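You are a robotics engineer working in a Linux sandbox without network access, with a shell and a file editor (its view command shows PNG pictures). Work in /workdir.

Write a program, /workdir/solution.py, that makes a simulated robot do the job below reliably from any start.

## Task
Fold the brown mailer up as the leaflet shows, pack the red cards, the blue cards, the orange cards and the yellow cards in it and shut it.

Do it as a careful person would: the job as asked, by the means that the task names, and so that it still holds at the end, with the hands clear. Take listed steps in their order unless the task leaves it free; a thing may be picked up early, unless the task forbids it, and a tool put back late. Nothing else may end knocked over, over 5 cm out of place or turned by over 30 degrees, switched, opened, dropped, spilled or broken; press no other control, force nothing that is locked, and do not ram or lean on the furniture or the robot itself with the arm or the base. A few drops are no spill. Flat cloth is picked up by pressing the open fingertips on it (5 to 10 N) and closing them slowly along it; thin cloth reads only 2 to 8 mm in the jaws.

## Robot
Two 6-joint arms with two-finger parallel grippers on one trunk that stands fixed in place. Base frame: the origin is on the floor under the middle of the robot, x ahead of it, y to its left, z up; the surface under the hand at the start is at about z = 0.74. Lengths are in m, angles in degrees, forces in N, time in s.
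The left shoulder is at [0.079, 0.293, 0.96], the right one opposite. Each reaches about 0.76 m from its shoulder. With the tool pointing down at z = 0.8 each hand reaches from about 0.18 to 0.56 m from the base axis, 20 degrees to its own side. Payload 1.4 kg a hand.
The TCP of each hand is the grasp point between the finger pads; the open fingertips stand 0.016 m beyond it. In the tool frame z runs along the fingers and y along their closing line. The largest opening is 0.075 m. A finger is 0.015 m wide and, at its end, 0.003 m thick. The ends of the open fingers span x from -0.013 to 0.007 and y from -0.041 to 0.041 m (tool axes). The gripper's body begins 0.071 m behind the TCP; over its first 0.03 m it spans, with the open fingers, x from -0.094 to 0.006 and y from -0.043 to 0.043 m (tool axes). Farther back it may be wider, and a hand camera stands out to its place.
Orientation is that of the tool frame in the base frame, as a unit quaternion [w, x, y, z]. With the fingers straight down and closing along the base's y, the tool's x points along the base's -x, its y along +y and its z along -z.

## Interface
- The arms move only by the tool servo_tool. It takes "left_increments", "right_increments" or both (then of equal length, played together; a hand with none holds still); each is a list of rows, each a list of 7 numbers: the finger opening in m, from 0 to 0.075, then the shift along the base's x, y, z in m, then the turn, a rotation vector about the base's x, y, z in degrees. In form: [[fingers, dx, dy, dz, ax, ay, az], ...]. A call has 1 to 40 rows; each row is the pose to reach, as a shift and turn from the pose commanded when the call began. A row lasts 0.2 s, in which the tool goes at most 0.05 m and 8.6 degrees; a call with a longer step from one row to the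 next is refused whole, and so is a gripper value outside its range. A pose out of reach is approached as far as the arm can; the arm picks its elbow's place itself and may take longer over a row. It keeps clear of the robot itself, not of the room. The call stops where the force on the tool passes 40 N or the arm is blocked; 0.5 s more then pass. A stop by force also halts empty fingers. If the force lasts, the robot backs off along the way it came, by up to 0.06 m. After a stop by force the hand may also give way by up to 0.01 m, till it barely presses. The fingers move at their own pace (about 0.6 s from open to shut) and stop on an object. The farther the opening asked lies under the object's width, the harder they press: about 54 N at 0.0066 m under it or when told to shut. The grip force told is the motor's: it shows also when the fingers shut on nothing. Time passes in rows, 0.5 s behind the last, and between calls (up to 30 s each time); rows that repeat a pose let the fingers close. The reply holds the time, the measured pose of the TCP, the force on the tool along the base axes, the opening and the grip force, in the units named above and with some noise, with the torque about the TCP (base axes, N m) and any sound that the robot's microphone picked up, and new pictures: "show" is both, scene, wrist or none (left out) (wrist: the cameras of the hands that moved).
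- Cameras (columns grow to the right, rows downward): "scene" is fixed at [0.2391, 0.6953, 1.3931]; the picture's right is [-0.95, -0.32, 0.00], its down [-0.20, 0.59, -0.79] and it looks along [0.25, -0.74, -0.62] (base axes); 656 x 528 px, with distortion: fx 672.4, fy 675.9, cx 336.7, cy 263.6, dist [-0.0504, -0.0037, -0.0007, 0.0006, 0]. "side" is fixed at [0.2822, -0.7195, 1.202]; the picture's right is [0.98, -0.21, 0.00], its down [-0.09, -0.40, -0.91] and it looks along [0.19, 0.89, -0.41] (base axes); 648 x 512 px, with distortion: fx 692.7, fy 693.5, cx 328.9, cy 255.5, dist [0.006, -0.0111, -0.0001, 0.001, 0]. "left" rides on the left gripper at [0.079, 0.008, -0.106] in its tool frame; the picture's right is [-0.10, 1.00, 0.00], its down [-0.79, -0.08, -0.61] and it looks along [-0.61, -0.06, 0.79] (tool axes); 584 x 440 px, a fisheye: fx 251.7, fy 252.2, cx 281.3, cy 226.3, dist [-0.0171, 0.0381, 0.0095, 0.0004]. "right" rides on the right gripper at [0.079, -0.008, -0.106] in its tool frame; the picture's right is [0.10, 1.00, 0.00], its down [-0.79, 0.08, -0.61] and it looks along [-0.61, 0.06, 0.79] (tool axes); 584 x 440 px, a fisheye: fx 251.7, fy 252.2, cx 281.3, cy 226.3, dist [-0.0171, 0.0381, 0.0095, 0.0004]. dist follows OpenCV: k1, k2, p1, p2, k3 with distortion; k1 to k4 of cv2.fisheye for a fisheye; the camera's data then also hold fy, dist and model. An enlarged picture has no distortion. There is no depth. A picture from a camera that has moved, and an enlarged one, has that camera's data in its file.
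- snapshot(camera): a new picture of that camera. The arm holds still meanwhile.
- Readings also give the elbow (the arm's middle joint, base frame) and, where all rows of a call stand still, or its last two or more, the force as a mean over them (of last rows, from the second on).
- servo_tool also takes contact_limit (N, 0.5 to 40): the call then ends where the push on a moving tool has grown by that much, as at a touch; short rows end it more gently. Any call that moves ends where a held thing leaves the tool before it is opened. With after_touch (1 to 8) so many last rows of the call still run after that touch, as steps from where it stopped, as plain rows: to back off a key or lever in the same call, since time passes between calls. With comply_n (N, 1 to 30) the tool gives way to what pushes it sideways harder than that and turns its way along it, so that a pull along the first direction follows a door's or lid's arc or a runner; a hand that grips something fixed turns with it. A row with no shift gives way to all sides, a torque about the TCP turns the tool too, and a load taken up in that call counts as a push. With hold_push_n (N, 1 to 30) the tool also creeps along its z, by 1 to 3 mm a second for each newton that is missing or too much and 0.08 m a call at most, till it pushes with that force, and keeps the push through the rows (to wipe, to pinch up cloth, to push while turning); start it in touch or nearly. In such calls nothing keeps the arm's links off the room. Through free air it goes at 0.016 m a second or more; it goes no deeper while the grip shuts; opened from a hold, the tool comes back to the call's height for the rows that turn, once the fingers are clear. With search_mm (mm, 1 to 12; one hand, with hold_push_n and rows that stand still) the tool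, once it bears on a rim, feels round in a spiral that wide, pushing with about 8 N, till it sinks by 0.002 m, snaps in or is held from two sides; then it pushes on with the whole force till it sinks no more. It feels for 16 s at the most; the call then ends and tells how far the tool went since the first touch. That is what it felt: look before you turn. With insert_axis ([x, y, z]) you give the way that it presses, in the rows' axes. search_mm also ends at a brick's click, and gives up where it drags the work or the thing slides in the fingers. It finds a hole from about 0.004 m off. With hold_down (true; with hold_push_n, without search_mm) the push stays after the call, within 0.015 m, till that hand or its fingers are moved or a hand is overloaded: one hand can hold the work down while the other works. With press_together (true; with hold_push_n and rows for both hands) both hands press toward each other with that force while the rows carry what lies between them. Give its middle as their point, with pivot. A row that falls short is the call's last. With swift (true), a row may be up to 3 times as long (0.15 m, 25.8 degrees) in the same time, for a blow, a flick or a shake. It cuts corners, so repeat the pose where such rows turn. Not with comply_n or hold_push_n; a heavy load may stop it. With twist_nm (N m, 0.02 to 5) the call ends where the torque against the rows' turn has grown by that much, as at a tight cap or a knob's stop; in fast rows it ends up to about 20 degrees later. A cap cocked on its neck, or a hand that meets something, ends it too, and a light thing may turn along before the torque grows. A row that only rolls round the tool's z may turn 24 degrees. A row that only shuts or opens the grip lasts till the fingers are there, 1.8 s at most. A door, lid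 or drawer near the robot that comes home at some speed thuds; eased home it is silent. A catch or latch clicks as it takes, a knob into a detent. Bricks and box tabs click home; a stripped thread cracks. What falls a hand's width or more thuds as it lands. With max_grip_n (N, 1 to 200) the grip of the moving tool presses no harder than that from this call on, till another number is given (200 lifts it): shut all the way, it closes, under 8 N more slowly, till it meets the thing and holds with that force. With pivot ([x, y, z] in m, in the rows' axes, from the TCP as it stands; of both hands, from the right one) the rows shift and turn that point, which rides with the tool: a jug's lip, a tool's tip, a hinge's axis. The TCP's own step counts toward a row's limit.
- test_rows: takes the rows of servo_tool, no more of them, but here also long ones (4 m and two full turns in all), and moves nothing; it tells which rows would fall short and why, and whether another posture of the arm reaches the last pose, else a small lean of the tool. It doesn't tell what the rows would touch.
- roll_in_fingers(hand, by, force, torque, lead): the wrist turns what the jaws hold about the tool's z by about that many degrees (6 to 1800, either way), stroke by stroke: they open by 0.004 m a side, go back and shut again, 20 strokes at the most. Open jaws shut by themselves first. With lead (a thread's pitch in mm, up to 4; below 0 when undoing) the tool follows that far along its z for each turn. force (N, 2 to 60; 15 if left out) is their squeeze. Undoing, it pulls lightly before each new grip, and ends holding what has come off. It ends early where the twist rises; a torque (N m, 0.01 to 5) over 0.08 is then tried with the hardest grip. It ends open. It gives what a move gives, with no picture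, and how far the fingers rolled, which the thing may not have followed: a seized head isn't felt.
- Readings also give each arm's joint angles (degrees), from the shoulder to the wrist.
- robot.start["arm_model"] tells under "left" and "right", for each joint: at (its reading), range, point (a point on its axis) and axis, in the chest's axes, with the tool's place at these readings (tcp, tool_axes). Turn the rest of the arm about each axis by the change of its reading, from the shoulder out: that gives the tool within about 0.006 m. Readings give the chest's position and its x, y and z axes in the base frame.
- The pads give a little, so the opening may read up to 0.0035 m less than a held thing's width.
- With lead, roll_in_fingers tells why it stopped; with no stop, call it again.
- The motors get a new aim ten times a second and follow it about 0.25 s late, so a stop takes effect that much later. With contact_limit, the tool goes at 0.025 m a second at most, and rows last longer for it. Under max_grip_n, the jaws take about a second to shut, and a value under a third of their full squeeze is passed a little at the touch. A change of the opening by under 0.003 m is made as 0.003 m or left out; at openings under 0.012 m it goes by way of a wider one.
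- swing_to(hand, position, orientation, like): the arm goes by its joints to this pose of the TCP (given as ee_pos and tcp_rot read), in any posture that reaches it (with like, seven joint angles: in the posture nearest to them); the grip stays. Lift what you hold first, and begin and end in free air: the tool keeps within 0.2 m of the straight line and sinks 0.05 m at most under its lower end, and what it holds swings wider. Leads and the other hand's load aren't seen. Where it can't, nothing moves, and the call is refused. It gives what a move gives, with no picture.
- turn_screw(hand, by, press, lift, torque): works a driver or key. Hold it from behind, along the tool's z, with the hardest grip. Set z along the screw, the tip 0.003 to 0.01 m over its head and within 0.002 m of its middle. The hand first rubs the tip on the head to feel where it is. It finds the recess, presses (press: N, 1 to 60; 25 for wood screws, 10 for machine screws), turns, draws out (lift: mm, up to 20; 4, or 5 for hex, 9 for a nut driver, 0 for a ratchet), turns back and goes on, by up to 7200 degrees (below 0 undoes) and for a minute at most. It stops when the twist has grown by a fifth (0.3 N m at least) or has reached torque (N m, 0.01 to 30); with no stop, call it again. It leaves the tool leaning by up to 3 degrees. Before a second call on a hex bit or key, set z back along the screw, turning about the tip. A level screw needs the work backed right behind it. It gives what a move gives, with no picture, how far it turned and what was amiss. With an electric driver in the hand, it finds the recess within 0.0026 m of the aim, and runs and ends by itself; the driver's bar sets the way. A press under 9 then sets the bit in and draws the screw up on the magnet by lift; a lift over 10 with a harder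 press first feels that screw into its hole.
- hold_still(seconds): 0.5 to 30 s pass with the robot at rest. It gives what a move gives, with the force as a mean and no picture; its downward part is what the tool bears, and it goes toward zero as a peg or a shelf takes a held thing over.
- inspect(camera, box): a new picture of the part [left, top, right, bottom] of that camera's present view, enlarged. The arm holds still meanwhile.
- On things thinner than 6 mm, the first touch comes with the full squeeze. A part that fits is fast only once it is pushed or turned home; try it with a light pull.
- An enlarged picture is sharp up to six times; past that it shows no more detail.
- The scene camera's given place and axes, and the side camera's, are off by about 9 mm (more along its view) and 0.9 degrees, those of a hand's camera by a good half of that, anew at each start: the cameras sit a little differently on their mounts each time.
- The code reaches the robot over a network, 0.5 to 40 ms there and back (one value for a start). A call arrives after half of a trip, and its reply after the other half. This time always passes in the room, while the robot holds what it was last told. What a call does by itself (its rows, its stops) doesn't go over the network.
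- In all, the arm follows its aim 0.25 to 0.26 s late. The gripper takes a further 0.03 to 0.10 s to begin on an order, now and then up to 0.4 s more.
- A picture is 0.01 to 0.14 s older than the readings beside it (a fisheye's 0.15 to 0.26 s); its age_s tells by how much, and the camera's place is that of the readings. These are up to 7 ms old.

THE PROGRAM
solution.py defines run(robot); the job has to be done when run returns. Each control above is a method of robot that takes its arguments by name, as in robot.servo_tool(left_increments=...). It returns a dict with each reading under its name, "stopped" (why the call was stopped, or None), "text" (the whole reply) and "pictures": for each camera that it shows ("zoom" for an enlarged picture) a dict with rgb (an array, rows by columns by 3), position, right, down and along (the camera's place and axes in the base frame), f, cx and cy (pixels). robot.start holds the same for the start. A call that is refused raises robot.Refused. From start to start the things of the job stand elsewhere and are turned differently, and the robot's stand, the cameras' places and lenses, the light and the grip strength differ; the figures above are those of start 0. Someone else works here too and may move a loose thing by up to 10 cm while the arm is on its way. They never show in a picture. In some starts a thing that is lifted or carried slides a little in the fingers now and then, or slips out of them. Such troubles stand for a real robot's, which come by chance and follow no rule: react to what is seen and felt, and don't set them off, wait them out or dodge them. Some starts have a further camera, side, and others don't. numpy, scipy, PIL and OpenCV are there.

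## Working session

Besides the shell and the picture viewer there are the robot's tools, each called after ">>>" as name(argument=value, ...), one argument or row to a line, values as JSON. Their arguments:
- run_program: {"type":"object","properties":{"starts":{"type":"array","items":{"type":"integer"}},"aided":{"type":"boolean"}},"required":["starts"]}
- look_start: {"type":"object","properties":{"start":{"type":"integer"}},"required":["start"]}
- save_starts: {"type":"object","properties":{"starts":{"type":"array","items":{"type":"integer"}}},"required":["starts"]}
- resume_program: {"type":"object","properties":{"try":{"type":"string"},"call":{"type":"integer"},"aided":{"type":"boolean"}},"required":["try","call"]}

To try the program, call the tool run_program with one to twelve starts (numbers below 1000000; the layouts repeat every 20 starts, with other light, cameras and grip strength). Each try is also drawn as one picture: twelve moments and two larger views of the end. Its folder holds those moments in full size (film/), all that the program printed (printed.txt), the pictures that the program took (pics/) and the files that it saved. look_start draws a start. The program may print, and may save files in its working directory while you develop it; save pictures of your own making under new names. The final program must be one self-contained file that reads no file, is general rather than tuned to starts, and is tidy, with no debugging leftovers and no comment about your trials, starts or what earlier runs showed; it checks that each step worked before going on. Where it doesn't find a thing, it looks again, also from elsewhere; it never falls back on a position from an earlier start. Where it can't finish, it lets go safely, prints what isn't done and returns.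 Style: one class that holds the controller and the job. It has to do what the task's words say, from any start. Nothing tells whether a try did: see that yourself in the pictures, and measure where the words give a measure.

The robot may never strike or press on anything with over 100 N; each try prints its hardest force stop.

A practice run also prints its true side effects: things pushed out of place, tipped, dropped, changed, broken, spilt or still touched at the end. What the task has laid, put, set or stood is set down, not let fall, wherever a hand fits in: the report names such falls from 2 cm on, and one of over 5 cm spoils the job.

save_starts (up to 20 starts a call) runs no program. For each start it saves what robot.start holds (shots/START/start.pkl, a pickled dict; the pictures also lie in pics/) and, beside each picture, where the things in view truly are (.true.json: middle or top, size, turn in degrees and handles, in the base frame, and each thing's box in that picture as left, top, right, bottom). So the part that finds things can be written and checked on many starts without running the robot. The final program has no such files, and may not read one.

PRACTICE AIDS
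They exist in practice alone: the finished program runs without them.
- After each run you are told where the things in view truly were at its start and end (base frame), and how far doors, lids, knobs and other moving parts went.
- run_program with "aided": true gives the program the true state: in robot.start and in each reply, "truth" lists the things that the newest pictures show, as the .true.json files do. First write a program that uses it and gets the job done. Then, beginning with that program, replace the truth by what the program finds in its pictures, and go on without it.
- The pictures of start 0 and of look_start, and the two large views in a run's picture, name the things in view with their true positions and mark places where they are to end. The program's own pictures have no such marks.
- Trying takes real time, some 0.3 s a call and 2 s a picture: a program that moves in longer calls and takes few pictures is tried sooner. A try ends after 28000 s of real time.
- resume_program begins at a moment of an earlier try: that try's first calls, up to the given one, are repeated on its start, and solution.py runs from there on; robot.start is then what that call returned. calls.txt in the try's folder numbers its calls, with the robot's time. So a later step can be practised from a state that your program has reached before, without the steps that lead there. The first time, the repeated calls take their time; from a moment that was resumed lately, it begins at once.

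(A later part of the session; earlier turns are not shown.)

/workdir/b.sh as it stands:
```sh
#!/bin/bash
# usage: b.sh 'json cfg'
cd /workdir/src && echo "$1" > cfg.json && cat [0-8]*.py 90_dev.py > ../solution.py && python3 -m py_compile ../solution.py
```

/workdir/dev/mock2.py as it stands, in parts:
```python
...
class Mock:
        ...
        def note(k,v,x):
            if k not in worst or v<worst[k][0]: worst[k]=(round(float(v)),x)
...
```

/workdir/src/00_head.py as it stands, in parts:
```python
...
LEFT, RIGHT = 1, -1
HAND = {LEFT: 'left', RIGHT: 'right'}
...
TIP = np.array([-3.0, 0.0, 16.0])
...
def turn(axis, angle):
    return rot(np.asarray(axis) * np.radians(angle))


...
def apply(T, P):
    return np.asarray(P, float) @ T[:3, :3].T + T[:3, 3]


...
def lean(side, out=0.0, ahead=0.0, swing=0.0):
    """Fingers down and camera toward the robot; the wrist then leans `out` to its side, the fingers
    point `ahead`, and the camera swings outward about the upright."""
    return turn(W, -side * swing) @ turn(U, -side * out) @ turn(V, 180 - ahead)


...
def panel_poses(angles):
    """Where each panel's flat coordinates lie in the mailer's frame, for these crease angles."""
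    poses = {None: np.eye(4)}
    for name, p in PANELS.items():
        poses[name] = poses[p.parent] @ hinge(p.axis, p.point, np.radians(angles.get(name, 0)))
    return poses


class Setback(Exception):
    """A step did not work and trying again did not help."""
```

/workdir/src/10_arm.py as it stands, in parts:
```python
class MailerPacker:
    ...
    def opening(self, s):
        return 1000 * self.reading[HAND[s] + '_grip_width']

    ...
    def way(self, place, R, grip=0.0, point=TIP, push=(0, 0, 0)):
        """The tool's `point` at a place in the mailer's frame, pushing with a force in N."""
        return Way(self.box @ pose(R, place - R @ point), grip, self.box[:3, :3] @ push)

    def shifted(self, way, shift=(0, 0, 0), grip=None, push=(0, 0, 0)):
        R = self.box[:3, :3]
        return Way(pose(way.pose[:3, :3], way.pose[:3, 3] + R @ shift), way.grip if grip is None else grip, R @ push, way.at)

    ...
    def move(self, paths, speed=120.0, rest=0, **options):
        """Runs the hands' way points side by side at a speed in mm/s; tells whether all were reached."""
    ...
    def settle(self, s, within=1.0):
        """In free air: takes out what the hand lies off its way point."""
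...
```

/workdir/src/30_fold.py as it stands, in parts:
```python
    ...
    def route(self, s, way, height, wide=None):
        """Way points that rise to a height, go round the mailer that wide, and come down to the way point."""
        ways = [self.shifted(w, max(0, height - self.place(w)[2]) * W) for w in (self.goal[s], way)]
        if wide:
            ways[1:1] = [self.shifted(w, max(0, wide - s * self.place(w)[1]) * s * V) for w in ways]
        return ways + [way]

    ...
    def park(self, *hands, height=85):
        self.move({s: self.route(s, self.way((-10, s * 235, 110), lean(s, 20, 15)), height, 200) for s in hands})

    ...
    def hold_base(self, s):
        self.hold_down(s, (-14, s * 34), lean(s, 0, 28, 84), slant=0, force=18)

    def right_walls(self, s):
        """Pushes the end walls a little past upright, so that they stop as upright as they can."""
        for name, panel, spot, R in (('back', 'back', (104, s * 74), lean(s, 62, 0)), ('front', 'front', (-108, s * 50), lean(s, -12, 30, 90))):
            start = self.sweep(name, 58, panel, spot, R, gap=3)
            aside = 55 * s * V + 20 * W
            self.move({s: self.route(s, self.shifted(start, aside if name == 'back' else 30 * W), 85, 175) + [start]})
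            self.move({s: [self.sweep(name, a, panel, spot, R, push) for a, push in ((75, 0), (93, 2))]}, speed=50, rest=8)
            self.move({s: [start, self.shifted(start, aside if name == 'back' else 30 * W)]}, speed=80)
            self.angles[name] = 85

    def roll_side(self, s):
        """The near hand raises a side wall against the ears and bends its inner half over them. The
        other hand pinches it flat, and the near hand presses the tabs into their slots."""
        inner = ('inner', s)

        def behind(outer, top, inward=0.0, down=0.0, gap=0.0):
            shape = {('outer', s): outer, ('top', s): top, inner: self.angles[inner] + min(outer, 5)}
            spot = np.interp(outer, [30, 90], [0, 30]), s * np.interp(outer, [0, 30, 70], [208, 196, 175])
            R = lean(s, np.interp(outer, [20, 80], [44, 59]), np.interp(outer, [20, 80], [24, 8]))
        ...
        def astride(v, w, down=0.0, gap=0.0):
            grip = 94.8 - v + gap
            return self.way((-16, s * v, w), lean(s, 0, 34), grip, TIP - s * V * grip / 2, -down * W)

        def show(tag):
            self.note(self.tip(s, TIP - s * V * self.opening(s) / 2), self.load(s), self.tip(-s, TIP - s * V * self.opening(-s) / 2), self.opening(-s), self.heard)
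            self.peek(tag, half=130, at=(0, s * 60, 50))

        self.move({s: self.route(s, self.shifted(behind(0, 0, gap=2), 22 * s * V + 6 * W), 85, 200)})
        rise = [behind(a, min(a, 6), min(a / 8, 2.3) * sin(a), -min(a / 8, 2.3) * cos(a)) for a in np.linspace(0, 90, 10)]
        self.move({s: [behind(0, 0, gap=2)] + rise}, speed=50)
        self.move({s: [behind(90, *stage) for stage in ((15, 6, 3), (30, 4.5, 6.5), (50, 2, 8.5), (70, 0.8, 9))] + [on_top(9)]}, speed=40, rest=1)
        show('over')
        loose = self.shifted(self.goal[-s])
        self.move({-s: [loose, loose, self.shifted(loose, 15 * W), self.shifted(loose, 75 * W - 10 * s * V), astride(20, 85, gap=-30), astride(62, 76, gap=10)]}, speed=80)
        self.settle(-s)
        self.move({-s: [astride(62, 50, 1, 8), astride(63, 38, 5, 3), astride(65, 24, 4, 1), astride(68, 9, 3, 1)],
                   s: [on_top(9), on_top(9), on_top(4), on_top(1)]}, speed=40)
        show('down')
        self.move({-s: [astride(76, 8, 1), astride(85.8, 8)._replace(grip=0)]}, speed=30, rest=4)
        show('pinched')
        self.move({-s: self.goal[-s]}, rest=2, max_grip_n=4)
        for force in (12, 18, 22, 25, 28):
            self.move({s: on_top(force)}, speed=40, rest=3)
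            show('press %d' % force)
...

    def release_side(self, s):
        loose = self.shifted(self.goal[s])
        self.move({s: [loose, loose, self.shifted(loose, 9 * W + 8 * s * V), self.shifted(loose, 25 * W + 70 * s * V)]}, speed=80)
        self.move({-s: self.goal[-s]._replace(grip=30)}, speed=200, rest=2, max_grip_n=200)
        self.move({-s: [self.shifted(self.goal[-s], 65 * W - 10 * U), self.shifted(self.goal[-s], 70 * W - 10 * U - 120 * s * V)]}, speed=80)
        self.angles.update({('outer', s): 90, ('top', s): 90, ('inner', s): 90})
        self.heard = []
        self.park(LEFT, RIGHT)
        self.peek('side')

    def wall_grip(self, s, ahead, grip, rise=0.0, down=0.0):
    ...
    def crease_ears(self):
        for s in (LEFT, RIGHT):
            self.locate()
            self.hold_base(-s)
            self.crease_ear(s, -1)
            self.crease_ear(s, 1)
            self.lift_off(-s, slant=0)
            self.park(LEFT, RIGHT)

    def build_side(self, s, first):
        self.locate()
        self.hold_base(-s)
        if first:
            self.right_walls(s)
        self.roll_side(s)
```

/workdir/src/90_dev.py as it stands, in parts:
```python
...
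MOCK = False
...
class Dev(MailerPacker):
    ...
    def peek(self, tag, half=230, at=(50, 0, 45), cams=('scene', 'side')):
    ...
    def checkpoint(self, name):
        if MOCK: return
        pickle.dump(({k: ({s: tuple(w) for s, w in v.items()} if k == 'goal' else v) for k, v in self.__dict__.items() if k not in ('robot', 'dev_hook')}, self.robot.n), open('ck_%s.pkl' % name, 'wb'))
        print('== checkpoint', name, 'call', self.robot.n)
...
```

```bash
cd /workdir && python3 - <<'E'
p='src/30_fold.py'; t=open(p).read()
a=t.index("    def right_walls(self, s):"); b=t.index("    def roll_side(self, s):")
t=t[:a]+'''    def hold_ear(self, s):
        """Takes a back ear and presses it onto the base, which sets the back wall upright."""
        ear, first = ('back ear', s), self.angles['back']

        def at(a, grip=0.0, down=0.0):
            place = apply(panel_poses({**self.angles, 'back': a})[ear], (92, s * 130, 0))
            return self.way(place, turn(V, 90 - a) @ lean(s, 0, 32, 90 - self.angles[ear]), grip, TIP, -down * W)

        self.move({s: self.route(s, self.shifted(at(first, 36), 42 * W), 90)})
        self.settle(s)
        self.move({s: at(first, 36)}, speed=80)
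        self.move({s: at(first)}, speed=60, rest=3)
        self.move({s: [at(a, 0, 5) for a in np.linspace(first, 90, 4)] + [at(90, 0, 16)]}, speed=50)
        self.angles['back'] = 90
        self.note('ear grip', self.opening(s))

'''+t[b:]
a=t.index("        loose = self.shifted(self.goal[-s])\n        self.move({-s: [loose, loose, self.shifted(loose, 15 * W), self.shifted(loose, 75 * W - 10 * s * V)"); b=t.index("        self.settle(-s)\n        self.move({-s: [astride(62, 50")
t=t[:a]+'''        self.checkpoint('over')
        loose = self.shifted(self.goal[-s])
        free = loose._replace(grip=30) if self.place(loose)[2] > 10 else loose
        rise = (85 - self.place(loose)[2]) * W
        self.move({-s: [loose, loose, free, free, self.shifted(free, 15 * W), self.shifted(free, rise), astride(20, 85, gap=-30), astride(62, 76, gap=10)]}, speed=80)
        show('above')
'''+t[b:]
a=t.index("    def release_side(self, s):"); b=t.index("        self.angles.update({('outer', s): 90")
t=t[:a]+'''    def release_side(self, s):
        free = self.shifted(self.goal[-s], grip=30 if self.heard else 60)
        self.move({-s: free, s: self.shifted(self.goal[s], push=-6 * W)}, speed=100, rest=3, max_grip_n=200)
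        self.move({-s: [self.shifted(free, 70 * W - 16 * U), self.shifted(free, 75 * W - 16 * U - 120 * s * V)]}, speed=80)
        loose = self.shifted(self.goal[s])
        self.move({s: [loose, loose, self.shifted(loose, 9 * W + 8 * s * V), self.shifted(loose, 25 * W + 70 * s * V)]}, speed=80)
'''+t[b:]
t=t.replace('''        self.hold_base(-s)
        if first:
            self.right_walls(s)
''','''        if first:
            self.hold_ear(-s)
            self.peek('ear held')
        else:
            self.hold_base(-s)
''')
open(p,'w').write(t)
E
cat > tmp/ears.txt <<'E'
exec(open("/workdir/tmp/before.txt").read()); j.angles.update({(e,s):82 for e in ("back ear","front ear") for s in HAND}); j.angles.update(back=64,front=88,lid=-69,flap=85)
E
./b.sh '{"resume":["069_start14","ears"],"before":["exec(open(\"/workdir/tmp/ears.txt\").read())"],"steps":["j.build_side(RIGHT,1)","@side1","j.build_side(LEFT,0)","j.locate()","@side2"]}' && python3 dev/mock2.py 14
```

```text
dry run done: 50 calls 109 s!! 14 call 18 ['build_side:724', 'roll_side:610'] {'card left': (-1, ('2/3', (('front ear', -1), (-6, -6, -2))))}
!! 14 call 24 ['build_side:724', 'roll_side:617'] {'card left': (-1, ('4/5', (('front ear', -1), (-3, -6, 7))))}
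!! 14 call 40 ['build_side:724', 'roll_side:610'] {'card right': (-1, ('2/3', (('front ear', 1), (-6, 6, -2))))}
!! 14 call 46 ['build_side:724', 'roll_side:617'] {'card right': (-1, ('4/5', (('front ear', 1), (-13, 6, -8))))}
```

```bash
cd /workdir && python3 - <<'E'
p='src/30_fold.py'; t=open(p).read()
t=t.replace('''        self.heard = []
        self.park(LEFT, RIGHT)
        self.peek('side')
''','''        latched, self.heard = self.heard, []
        self.park(LEFT, RIGHT)
        self.peek('side')
        if not latched and not MOCK:
            raise Setback('no click')
''')
open(p,'w').write(t)
E
./b.sh "$(cat src/cfg.json)"
```

```text
(no output)
```

>>> resume_program(
  try="069_start14",
  call=205,
  aided=true,
)

```text
start 14: the program ran to its end; ended at 706 s after 101 calls; force stops 0; side effects: none; picture: runs/070_start14/film.png
truly, at the start (base frame, m): brown mailer middle [0.387, -0.012, 0.741], turned -91.0 degrees; red cards middle [0.493, 0.213, 0.749], turned 0.0 degrees; brown mailer inside top [0.391, -0.012, 0.743], turned -91.0 degrees; blue cards middle [0.595, -0.2, 0.749], turned 2.0 degrees; orange cards middle [0.585, 0.191, 0.749], turned 10.0 degrees; yellow cards middle [0.673, -0.243, 0.749], turned -17.0 degrees; pink ticket roll middle [0.288, -0.433, 0.755], turned -65.0 degrees; pink ticket roll middle [0.36, -0.432, 0.755], turned -15.0 degrees; pink ticket roll middle [0.422, -0.388, 0.755], turned 10.0 degrees; pink ticket roll middle [0.284, -0.36, 0.755], turned -90.0 degrees; pink ticket roll middle [0.356, -0.358, 0.755], turned -40.0 degrees; peg stand middle [0.547, -0.39, 0.767], turned -90.0 degrees; brown mailer right inner wall middle [0.384, -0.198, 0.741], turned to 0.0 degrees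 (shut 90.0, open 0.0); brown mailer left inner wall middle [0.391, 0.175, 0.741], turned to 0.0 degrees (shut 90.0, open 0.0); brown mailer right wall top middle [0.385, -0.167, 0.741], turned to 0.0 degrees (shut 90.0, open 0.0); brown mailer left wall top middle [0.39, 0.143, 0.741], turned to 0.0 degrees (shut 90.0, open 0.0)
truly, at the end (base frame, m): brown mailer middle [0.401, 0.011, 0.742], turned -87.0 degrees; red cards middle [0.493, 0.213, 0.749], turned 0.0 degrees; brown mailer inside top [0.405, 0.011, 0.743], turned -87.0 degrees; blue cards middle [0.595, -0.2, 0.749], turned 2.0 degrees; orange cards middle [0.585, 0.191, 0.749], turned 10.0 degrees; yellow cards middle [0.673, -0.243, 0.749], turned -17.0 degrees; brown mailer left wall top middle [0.397, 0.101, 0.799], turned to 95.0 degrees (shut 90.0, open 0.0); brown mailer right wall top middle [0.405, -0.079, 0.8], turned to 82.1 degrees (shut 90.0, open 0.0); pink ticket roll middle [0.356, -0.358, 0.755], turned -40.0 degrees; brown mailer left outer wall middle [0.397, 0.105, 0.771], turned to 89.6 degrees (shut 90.0, open 0.0); brown mailer right front ear middle [0.369, -0.08, 0.77], turned to 89.6 degrees (shut 90.0, open 0.0); brown mailer left front ear middle [0.361, 0.1, 0.77], turned to 89.6 degrees (shut 90.0, open 0.0); brown mailer right outer wall middle [0.405, -0.082, 0.771], turned to 89.6 degrees (shut 90.0, open 0.0); brown mailer left inner wall middle [0.397, 0.098, 0.77], turned to 85.3 degrees (shut 90.0, open 0.0); brown mailer left back ear middle [0.433, 0.103, 0.77], turned to 89.6 degrees (shut 90.0, open 0.0); brown mailer right inner wall middle [0.405, -0.075, 0.772], turned to 97.1 degrees (shut 90.0, open 0.0)
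truly, parts that move: brown mailer right inner wall turns from 90 (shut) to 0 (open) degrees: 0 at the start, 0 to 110.7 on the way, 97.1 at the end; brown mailer left inner wall turns from 90 (shut) to 0 (open) degrees: 0 at the start, 0 to 108.2 on the way, 85.3 at the end; brown mailer right wall top turns from 90 (shut) to 0 (open) degrees: 0 at the start, 0 to 86.9 on the way, 82.1 at the end; brown mailer left wall top turns from 90 (shut) to 0 (open) degrees: 0 at the start, -0.1 to 95.9 on the way, 95 at the end; brown mailer right outer wall turns from 90 (shut) to 0 (open) degrees: 0 at the start, -0.1 to 90 on the way, 89.6 at the end; brown mailer left outer wall turns from 90 (shut) to 0 (open) degrees: 0 at the start, -0.1 to 89.9 on the way, 89.6 at the end; brown mailer right back ear turns from 90 (shut) to 0 (open) degrees: 0 at the start, -7 to 134.3 on the way, 89.5 at the end; brown mailer left back ear turns from 90 (shut) to 0 (open) degrees: 0 at the start, -7 to 134.5 on the way, 89.6 at the end
0 feL 84 feR 90 front 87 iR 100 lid -71 oR 90 tR 80 wR 103 off [-0.4  1.4  0. ] -0.2 tilt 0
#252 t653 side: beL 80 feL 84 feR 90 iL 8 iR 97 oR 90 tR 82 off [ 0.9 -1.8  0. ] -0.5 tilt 0
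== checkpoint side1 call 252
#254 t653 locate: beL 80 feL 84 feR 90 iL 8 iR 97 oR 90 tR 82 off [ 0.9 -1.8  0. ] -0.5 tilt 0
    (front unseen)     (back unseen) [26.7 77.6 47.6] [ 0.6  1.  -7.4] [-18.6 -31.3   2.3] 0.0 []
#265 t670 over: beL 89 feL 89 feR 90 front 88 iL 27 iR 97 oL 84 oR 90 tL 88 tR 82 off [-0.  0.  0.] -0.0 tilt 0
== checkpoint over call 265
[26.6 78.  47.6] [ 0.6  0.7 -7.5] [-16.   60.5  76.8] 41.8 []
#268 t676 above: back 87 beL 89 feL 89 front 88 iL 28 lid -72 oL 84 tL 88 tR 82 wL 89 off [0.7 0.2 0. ] 0.3 tilt 0
[32.8 80.2 52.8] [-0.  -0.8 -0.5] [-17.1  69.6  12.4] 27.9 []
#272 t681 down: back 88 beL 90 feL 90 front 88 iL 65 iR 97 lid -72 oL 89 tL 96 wL 89 off [4.6 0.9 0. ] 2.1 tilt 0
[32.2 79.4 54.3] [ 0.1 -0.6 -0.9] [-15.2  88.8  13.3] 8.6 []
#275 t683 pinched: back 88 beL 90 feL 90 front 88 iL 108 iR 97 lid -72 oL 90 tL 72 wL 89 off [4.5 0.3 0. ] 0.6 tilt 1
[31.2 80.7 48.7] [  0.3  -0.5 -11.4] [-15.2  88.8  13.2] 8.6 []
#279 t686 press 12: back 88 beL 90 feL 90 front 88 iL 108 iR 97 lid -72 oL 90 tL 72 wL 89 off [4.5 0.3 0. ] 0.6 tilt 1
[30.5 80.5 47. ] [  0.5  -0.2 -17.4] [-15.2  88.9  13.2] 8.6 []
#282 t688 press 18: back 88 beL 90 feL 90 front 88 iL 108 iR 97 lid -72 oL 90 tL 72 wL 89 off [4.5 0.3 0. ] 0.6 tilt 1
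[27.5 80.  44.9] [  0.8   0.2 -21.3] [-15.2  88.9  13.2] 8.6 []
#285 t689 press 22: back 88 beL 90 feL 90 front 88 iL 108 iR 97 lid -72 oL 90 tL 72 wL 89 off [3.6 0.3 0. ] 0.3 tilt 0
[27.2 80.1 43.7] [  0.9   0.4 -24.3] [-15.3  89.   13. ] 8.6 []
#288 t691 press 25: back 88 beL 90 feL 90 front 88 iL 108 iR 97 lid -72 oL 90 tL 72 wL 89 off [3.6 0.3 0. ] 0.3 tilt 0
[27.1 80.7 43.3] [  1.    0.  -27.7] [-15.3  89.   13. ] 8.6 []
#291 t692 press 28: back 88 beL 90 feL 90 front 88 iL 108 iR 97 lid -72 oL 90 tL 73 wL 89 off [3.6 0.5 0. ] 0.3 tilt 1
NOTE 292 ['heard: click, click']
[27.1 81.2 40.9] [  0.9   0.2 -27.1] [-15.2  87.9  10.9] 11.7 ['heard: click, click']
#294 t694 eased: back 88 beL 90 feL 90 front 88 iL 85 iR 97 lid -72 oL 90 tL 95 wL 89 off [3.6 0.6 0. ] 0.3 tilt 1
#300 t705 side: beL 90 feL 90 feR 90 iL 85 iR 97 oL 90 oR 90 tL 95 tR 82 off [7.6 3.1 0. ] 2.7 tilt 0
#302 t705 locate: beL 90 feL 90 feR 90 iL 85 iR 97 oL 90 oR 90 tL 95 tR 82 off [7.6 3.1 0. ] 2.7 tilt 0
    (front unseen)     (back unseen) == checkpoint side2 call 306
```

```bash
cd /workdir && cut -c1-170 runs/070_start14/printed.txt | head -24
```

```text
#207 t601 locate: beL 80 feL 84 feR 84 iL 8 iR 13 off [0.  0.2 0. ] 0.0 tilt 0
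    (front unseen)     (back unseen) ear grip 2.2
#220 t611 ear held: back 83 beL 80 feL 84 front 88 iL 8 iR 13 wL 89 off [ 0.3 -0.2  0. ] 0.0 tilt 0
[ 26.  -75.3  50. ] [ 0.4 -2.1 -7.6] [16.9 97.5 22.7] 2.2 []
#225 t622 over: beL 82 beR 88 feL 84 feR 89 iL 8 iR 48 oR 84 tR 72 off [-1.4  2.1  0. ] -1.4 tilt 0
== checkpoint over call 225
[ 26.1 -75.6  49.1] [ 0.3 -2.1 -7.4] [-18.3 -62.8  76.5] 42.0 []
#228 t629 above: back 84 beR 89 feL 84 feR 89 front 87 iR 50 lid -70 oR 84 tR 73 wR 103 off [-1.2  1.8  0. ] -1.7 tilt 1
[ 33.6 -78.6  53.8] [-0.4 -0.3 -0.4] [-16.4 -70.7   8. ] 27.7 []
#233 t634 down: back 84 beR 90 feL 84 feR 90 front 87 iR 75 lid -71 oR 90 tR 87 wR 103 off [ 1.7 -2.5  0. ] -1.0 tilt 0
[ 32.1 -77.2  56.7] [-0.1 -0.5 -1.1] [-17.5 -85.7   8.9] 8.6 []
#236 t636 pinched: back 84 beR 90 feL 84 feR 90 front 87 iR 111 lid -71 oR 90 tR 69 wR 103 off [-0.4  1.6  0. ] -0.2 tilt 0
[ 31.3 -78.1  51.9] [ -0.   -0.7 -11.8] [-17.6 -85.6   8.5] 9.2 []
#240 t639 press 12: back 84 beR 90 feL 84 feR 90 front 87 iR 109 lid -71 oR 90 tR 71 wR 103 off [-0.4  1.6  0. ] -0.2 tilt 0
[ 30.3 -78.9  49.6] [  0.1  -0.5 -17.8] [-17.7 -85.7   8.5] 9.5 []
#243 t640 press 18: back 84 beR 90 feL 84 feR 90 front 87 iR 102 lid -71 oR 90 tR 79 wR 103 off [-0.4  1.4  0. ] -0.2 tilt 0
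NOTE 244 ['heard: click, click']
[ 28.3 -79.4  47.5] [  0.3  -0.4 -21.8] [-17.8 -86.    8.5] 9.2 ['heard: click, click']
#246 t642 press 22: back 86 beR 90 feL 84 feR 90 front 87 iR 100 lid -71 oR 90 tR 80 wR 103 off [-0.4  1.4  0. ] -0.2 tilt 0
#252 t653 side: beL 80 feL 84 feR 90 iL 8 iR 97 oR 90 tR 82 off [ 0.9 -1.8  0. ] -0.5 tilt 0
== checkpoint side1 call 252
#254 t653 locate: beL 80 feL 84 feR 90 iL 8 iR 97 oR 90 tR 82 off [ 0.9 -1.8  0. ] -0.5 tilt 0
    (front unseen)     (back unseen) [26.7 77.6 47.6] [ 0.6  1.  -7.4] [-18.6 -31.3   2.3] 0.0 []
#265 t670 over: beL 89 feL 89 feR 90 front 88 iL 27 iR 97 oL 84 oR 90 tL 88 tR 82 off [-0.  0.  0.] -0.0 tilt 0
```

```bash
cd /workdir; ls; wc -l src/*; cat src/00_head.py; cat src/10_arm.py
```

```text
__pycache__
b.sh
dev
mk.sh
pics
runs
shots
solution.py
src
start0
tmp
  149 src/00_head.py
  180 src/10_arm.py
  397 src/30_fold.py
   96 src/90_dev.py
    1 src/cfg.json
   24 src/x1.txt
  847 total
"""Folds a roll-end mailer, packs four packs of cards in it and shuts it.

Lengths are in mm and angles in degrees, except joint angles (radians). The mailer's frame has its
origin in the middle of the base panel, u toward the lid, v to the left and w up.
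"""
import re
from collections import namedtuple

import cv2
import numpy as np
from scipy.optimize import least_squares
from scipy.spatial.transform import Rotation

LEFT, RIGHT = 1, -1
HAND = {LEFT: 'left', RIGHT: 'right'}
JOINTS = [0, 1, 3, 4, 5, 6]
U, V, W = np.eye(3)

SERVO_GIVE = np.radians([0.72, 0.72, 0.72, 5.3, 5.3, 5.3])  # per N m
DRIVE_GIVE = np.radians([0.0, 0.04, 0.14, 0.5, 0.5, 0.5])  # per N m, unseen by the encoders
JOINT_LAG = np.radians([0.12, 0.3, 0.25, 0.2, 0.23, 0.14])  # from friction
LINK_WEIGHT = 9.81 * np.array([0.2, 1.47, 0.98, 0.47, 0.40, 0.75])
TIP = np.array([-3.0, 0.0, 16.0])
CORNER = np.array([3.0, 0.0, 16.0])  # of the fingertip, on the camera's side
HALF = 1.5  # half the card's thickness

Way = namedtuple('Way', 'pose grip push at', defaults=[np.zeros(3), TIP])
Panel = namedtuple('Panel', 'parent axis point outline')


def sin(a):
    return np.sin(np.radians(a))


def cos(a):
    return np.cos(np.radians(a))


def unit(v):
    return np.asarray(v, float) / np.linalg.norm(v)


def rot(v):
    return cv2.Rodrigues(np.asarray(v, float))[0]


def turn(axis, angle):
    return rot(np.asarray(axis) * np.radians(angle))


def rotvec(R):
    return Rotation.from_matrix(R).as_rotvec()


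def pose(R, p):
    T = np.eye(4)
    T[:3, :3], T[:3, 3] = R, p
    return T


def inv(T):
    return pose(T[:3, :3].T, -T[:3, :3].T @ T[:3, 3])


def hinge(axis, point, radians):
    R = rot(np.asarray(axis) * radians)
    return pose(R, point - R @ point)


def apply(T, P):
    return np.asarray(P, float) @ T[:3, :3].T + T[:3, 3]


def blend(A, B, t):
    R = rot(t * rotvec(B[:3, :3] @ A[:3, :3].T)) @ A[:3, :3]
    return pose(R, A[:3, 3] + t * (B[:3, 3] - A[:3, 3]))


def lean(side, out=0.0, ahead=0.0, swing=0.0):
    """Fingers down and camera toward the robot; the wrist then leans `out` to its side, the fingers
    point `ahead`, and the camera swings outward about the upright."""
    return turn(W, -side * swing) @ turn(U, -side * out) @ turn(V, 180 - ahead)


def inside(outline, P):
    x, y = P[:, 0, None], P[:, 1, None]
    a, b = outline, np.roll(outline, -1, 0)
    cross = (b[:, 0] - a[:, 0]) * (y - a[:, 1]) / (b[:, 1] - a[:, 1] + 1e-12) + a[:, 0]
    return (((a[:, 1] > y) != (b[:, 1] > y)) & (x < cross)).sum(1) % 2 == 1


def finger_points(grip, which=(1, -1)):
    """Points on the fingers' faces, in the tool's frame."""
    h = np.r_[np.arange(0, 40, 1.0), np.arange(40, 79, 3.0)][:, None]
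    back = np.interp(h, [0, 48, 60, 66], [-9, -50, -72, -92])
    x = back + (3.5 - back) * np.linspace(0, 1, 7)
    thick = np.interp(h, [0, 26, 65], [2.5, 7, 23])
    faces = [np.broadcast_arrays(x, k * (grip / 2 + t), TIP[2] - h) for k in which for t in (0, thick)]
    return np.concatenate([np.stack(f, -1).reshape(-1, 3) for f in faces])


def blank_panels():
    panels = {}

    def add(name, parent, axis, point, outline):
        panels[name] = Panel(parent, axis, np.array(point, float), np.array(outline, float))

    def mirror(points):
        return [(u, -v) for u, v in points][::-1]

    notch = [(-121.7 + 11 * cos(a), 11 * sin(a)) for a in np.linspace(90, -90, 7)]
    corner = [(278 + 20 * cos(a), 57 + 20 * sin(a)) for a in np.linspace(0, 90, 5)] + [(246.6, 77)]
    ear = [(67.3, 90), (120, 90), (117, 126), (104, 148.7), (71, 148.7), (67.3, 145)]
    half = [(61.2, 158.1), (58.5, 213.2), (46, 213.2), (43.5, 216.6), (24, 216.6), (21.5, 213.2)]
    wing = [(124, 82), (240, 82), (224, 130), (177, 130), (160, 122.3), (143, 111), (131, 98)]
    add('base', None, V, (0, 0, 0), [(-64, -93.3), (64, -93.3), (64, 93.3), (-64, 93.3)])
    add('front', 'base', V, (-64, 0, 0), [(-64, -90), (-64, 90), (-121.7, 90)] + notch + [(-121.7, -90)])
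    add('back', 'base', -V, (64, 0, 0), [(64, -90), (122.3, -90), (122.3, 90), (64, 90)])
    add('lid', 'back', -V, (122.3, 0, 0), [(122.3, -82), (246.6, -82), (246.6, 82), (122.3, 82)])
    add('flap', 'lid', -V, (246.6, 0, 0), mirror(corner) + corner)
    for s in HAND:
        for name, parent, v, outline in (
                ('back ear', 'back', 90, ear),
                ('front ear', 'front', 90, [(-u, v) for u, v in ear][::-1]),
                ('outer', 'base', 93.3, [(-65.5, 93.3), (65.5, 93.3), (65.5, 151.3), (-65.5, 151.3)]),
                ('top', ('outer', s), 151.3, [(-61.5, 151.3), (61.5, 151.3), (61.2, 158.1), (-61.2, 158.1)]),
                ('inner', ('top', s), 158.1, half + [(-u, v) for u, v in half][::-1]),
                ('wing', 'lid', 82, wing)):
            add((name, s), parent, s * U, (0, s * v, 0), outline if s > 0 else mirror(outline))
    return panels


PANELS = blank_panels()
SLOTS = [np.array([(a * 20.5, b * 83.7), (a * 47, b * 83.7), (a * 47, b * 88.3), (a * 20.5, b * 88.3)])
         for a in (1, -1) for b in (1, -1)]


def panel_poses(angles):
    """Where each panel's flat coordinates lie in the mailer's frame, for these crease angles."""
    poses = {None: np.eye(4)}
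    for name, p in PANELS.items():
        poses[name] = poses[p.parent] @ hinge(p.axis, p.point, np.radians(angles.get(name, 0)))
    return poses


class Setback(Exception):
    """A step did not work and trying again did not help."""


class MailerPacker:
    def __init__(self, robot):
        self.robot = robot
        self.reading = robot.start
        self.arm = {s: self.load_arm(s) for s in HAND}
        self.trim = {s: np.zeros(12) for s in HAND}
        self.aim = {s: self.read_pose(s) for s in HAND}
        self.goal = {s: Way(self.tool(s), 1000 * self.reading[HAND[s] + '_grip_width'], np.zeros(3)) for s in HAND}
        self.drive = {s: (self.joints(s), 0) for s in HAND}
        self.box = np.eye(4)
        self.angles = {}
        self.heard = []

    # ---- Kinematics ----

    def load_arm(self, s):
        start = self.robot.start
        model = start['arm_model'][HAND[s]]
        chest = pose(np.array(start['chest axes']).T, 1000 * np.array(start['chest position']))
        axes = Rotation.from_matrix(np.array(model['tool_axes']).T).as_matrix()
        return dict(at=np.radians(model['at'])[JOINTS], range=np.radians(model['range'])[JOINTS],
                    point=apply(chest, 1000 * np.array(model['point'])[JOINTS]),
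                    axis=np.array([unit(model['axis'][i]) for i in JOINTS]) @ chest[:3, :3].T,
                    tool=chest @ pose(axes, 1000 * np.array(model['tcp'])))

    def chain(self, s, q):
        """The tool's pose, and a point on and the axis of each joint."""
        arm, T, points, axes = self.arm[s], np.eye(4), [], []
        for point, axis, angle in zip(arm['point'], arm['axis'], q - arm['at']):
            points.append(T[:3, :3] @ point + T[:3, 3])
            axes.append(T[:3, :3] @ axis)
            T = T @ hinge(axis, point, angle)
        return T @ arm['tool'], np.array(points), np.array(axes)

    def solve(self, s, target, q):
        """The joint angles near q that put the tool at the target, and whether they do."""
        q = np.array(q, float)
        for _ in range(50):
            T, points, axes = self.chain(s, q)
            error = np.r_[(target[:3, 3] - T[:3, 3]) / 1000, rotvec(target[:3, :3] @ T[:3, :3].T)]
            if np.abs(error).max() < 2e-5:
                break
            J = np.vstack([np.cross(axes, T[:3, 3] - points).T / 1000, axes.T])
            step = np.linalg.solve(J.T @ J + 1e-5 * np.eye(6), J.T @ error)
            q += step * min(1, 0.4 / np.abs(step).max())
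        return q, np.abs(error).max() < 1e-3

    def weight_torque(self, s, q):
        T, P, axes = self.chain(s, q)
        centres = np.array([P[1], *(P[1:5] + P[2:6]) / 2, apply(T, [-35, 0, -100])])
        arms = np.array([LINK_WEIGHT[i:] @ (centres[i:] - P[i]) for i in range(6)]) / 1000
        return axes[:, 1] * arms[:, 0] - axes[:, 0] * arms[:, 1]

    def slack(self, s, q):
        """How far the joints truly lie from their readings."""
        return self.trim[s][:6] + (DRIVE_GIVE + self.trim[s][6:]) * self.weight_torque(s, q)

    def read_pose(self, s):
        w, x, y, z = self.reading[HAND[s] + '_tcp_rot']
        return pose(Rotation.from_quat([x, y, z, w]).as_matrix(), 1000 * np.array(self.reading[HAND[s] + '_ee_pos']))

    def joints(self, s):
        return self.solve(s, self.read_pose(s), np.radians(self.reading[HAND[s] + '_joint angles'])[JOINTS])[0]

    def tool(self, s):
        q = self.joints(s)
        return self.chain(s, q + self.slack(s, q))[0]

    def tip(self, s, point=TIP):
        return apply(inv(self.box) @ self.tool(s), point)

    def load(self, s):
        """The force with which the fingertips push, from how far the joints trail their aims."""
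        q = self.joints(s)
        T, points, axes = self.chain(s, q)
        levers = np.cross(axes, apply(T, TIP) - points) / 1000
        weights = 1 / np.array([3, 3, 3, 1, 1, 1])
        torque = (self.solve(s, self.aim[s], q)[0] - self.drive[s][1] - q) / SERVO_GIVE
        return self.box[:3, :3].T @ np.linalg.lstsq(levers * weights[:, None], torque * weights, rcond=None)[0]

    def opening(self, s):
        return 1000 * self.reading[HAND[s] + '_grip_width']

    # ---- Motion ----

    def way(self, place, R, grip=0.0, point=TIP, push=(0, 0, 0)):
        """The tool's `point` at a place in the mailer's frame, pushing with a force in N."""
        return Way(self.box @ pose(R, place - R @ point), grip, self.box[:3, :3] @ push)

    def shifted(self, way, shift=(0, 0, 0), grip=None, push=(0, 0, 0)):
        R = self.box[:3, :3]
        return Way(pose(way.pose[:3, :3], way.pose[:3, 3] + R @ shift), way.grip if grip is None else grip, R @ push, way.at)

    def command(self, s, way, q):
        """The pose to ask for so that the soft arm reaches the way point and pushes as it says."""
        q, _ = self.solve(s, way.pose, q)
        T, points, axes = self.chain(s, q)
        torque = np.cross(axes, apply(T, way.at) - points) @ way.push / 1000
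        wanted = q - self.slack(s, q) + (SERVO_GIVE + DRIVE_GIVE) * torque
        last, lead = self.drive[s]
        self.drive[s] = wanted, np.clip(lead + 2 * (wanted - last), -JOINT_LAG, JOINT_LAG)
        return self.chain(s, sum(self.drive[s]))[0], q

    def move(self, paths, speed=120.0, rest=0, **options):
        """Runs the hands' way points side by side at a speed in mm/s; tells whether all were reached."""
        paths = {s: [self.goal[s]] + (p if isinstance(p, list) else [p]) for s, p in paths.items()}
        rows = {s: [] for s in paths}
        q = {s: self.joints(s) for s in paths}
        for i in range(1, max(map(len, paths.values()))):
            legs = {s: (p[min(i - 1, len(p) - 1)], p[min(i, len(p) - 1)]) for s, p in paths.items()}
            count = max(self.row_count(a, b, speed) for a, b in legs.values())
            for s, (a, b) in legs.items():
                for t in np.arange(1, count + 1) / count:
                    way = Way(blend(a.pose, b.pose, t), *(x + t * (y - x) for x, y in zip(a[1:], b[1:])))
                    aim, q[s] = self.command(s, way, q[s])
                    rows[s].append((aim, way.grip))
        for s in paths:
            rows[s] += rows[s][-1:] * rest
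            self.goal[s] = paths[s][-1]
        return self.play(rows, options)

    def settle(self, s, within=1.0):
        """In free air: takes out what the hand lies off its way point."""
        for _ in range(3):
            if np.linalg.norm(self.tip(s) - self.place(self.goal[s])) < within:
                break
            self.drive[s] = self.joints(s), self.drive[s][1]
            self.aim[s] = self.chain(s, sum(self.drive[s]))[0]
            self.move({s: self.goal[s]}, rest=1)

    @staticmethod
    def row_count(a, b, speed):
        shift = np.linalg.norm(b.pose[:3, 3] - a.pose[:3, 3]) + 2 * np.linalg.norm(b.push - a.push)
        angle = np.degrees(np.linalg.norm(rotvec(b.pose[:3, :3] @ a.pose[:3, :3].T)))
        return max(1, int(np.ceil(max(5 * shift / speed, angle / min(7, speed / 8), 1.5 * abs(b.grip - a.grip) / speed))))

    def play(self, rows, options):
        while any(rows.values()):
            rows, increments = self.limit_steps(rows), {}
            for s, path in rows.items():
                start, part = self.aim[s], path[:40]
                increments[HAND[s] + '_increments'] = [
                    np.r_[np.clip(grip, 0, 75) / 1000, (T[:3, 3] - start[:3, 3]) / 1000,
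                          np.degrees(rotvec(T[:3, :3] @ start[:3, :3].T))].tolist() for T, grip in part]
                self.aim[s] = part[-1][0]
            self.reading = self.robot.servo_tool(**increments, **options)
            text, done = self.reading['text'], 40
            self.heard += [line for line in text.split('\n') if 'click' in line]
            if self.reading['stopped'] or 'short by' in text:
                idle = {s: self.aim[s] for s in HAND if s not in rows and self.reading['stopped']}
                self.aim.update({s: self.read_pose(s) for s in (*rows, *idle)})
                slip = re.search(r'row (\d+).*left the tool', text)
                if not slip:
                    self.goal.update({s: Way(self.tool(s), self.goal[s].grip, np.zeros(3)) for s in (*rows, *idle)})
                    return False
                done = max(1, int(slip[1])) - 1
                rows.update({s: [(T, self.goal[s].grip)] * len(rows[-s]) for s, T in idle.items()})
            rows = {s: path[done:] for s, path in rows.items()}
        return True

    def limit_steps(self, rows):
        """Splits the rows that are longer than the robot takes."""
        last, split = {s: self.aim[s] for s in rows}, {s: [] for s in rows}
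        for row in zip(*rows.values()):
            steps = [inv(last[s]) @ T for s, (T, _) in zip(rows, row)]
            count = int(max(max(np.linalg.norm(D[:3, 3]) / 45, np.linalg.norm(rotvec(D[:3, :3])) / 0.14) for D in steps)) + 1
            for s, (T, grip) in zip(rows, row):
                split[s] += [(blend(last[s], T, (i + 1) / count), grip) for i in range(count)]
                last[s] = T
        return split

    def against(self, angles, panel, spot, R, grip=0.0, finger=(1, -1), gap=0.0):
        """The way point with the fingertip behind a spot of a panel's outer face, as deep as lets the
        finger just touch the panel."""
        T = panel_poses(angles)[panel]
        point = TIP + V * np.mean(finger) * grip / 2
        points = (finger_points(grip, finger) - point) @ R.T @ T[:3, :3] + [*spot, 0]
        depth = points[inside(PANELS[panel].outline, points), 2].max(initial=0)
        return self.way(apply(T, [*spot, -HALF - depth - gap]), R, grip, point)
```

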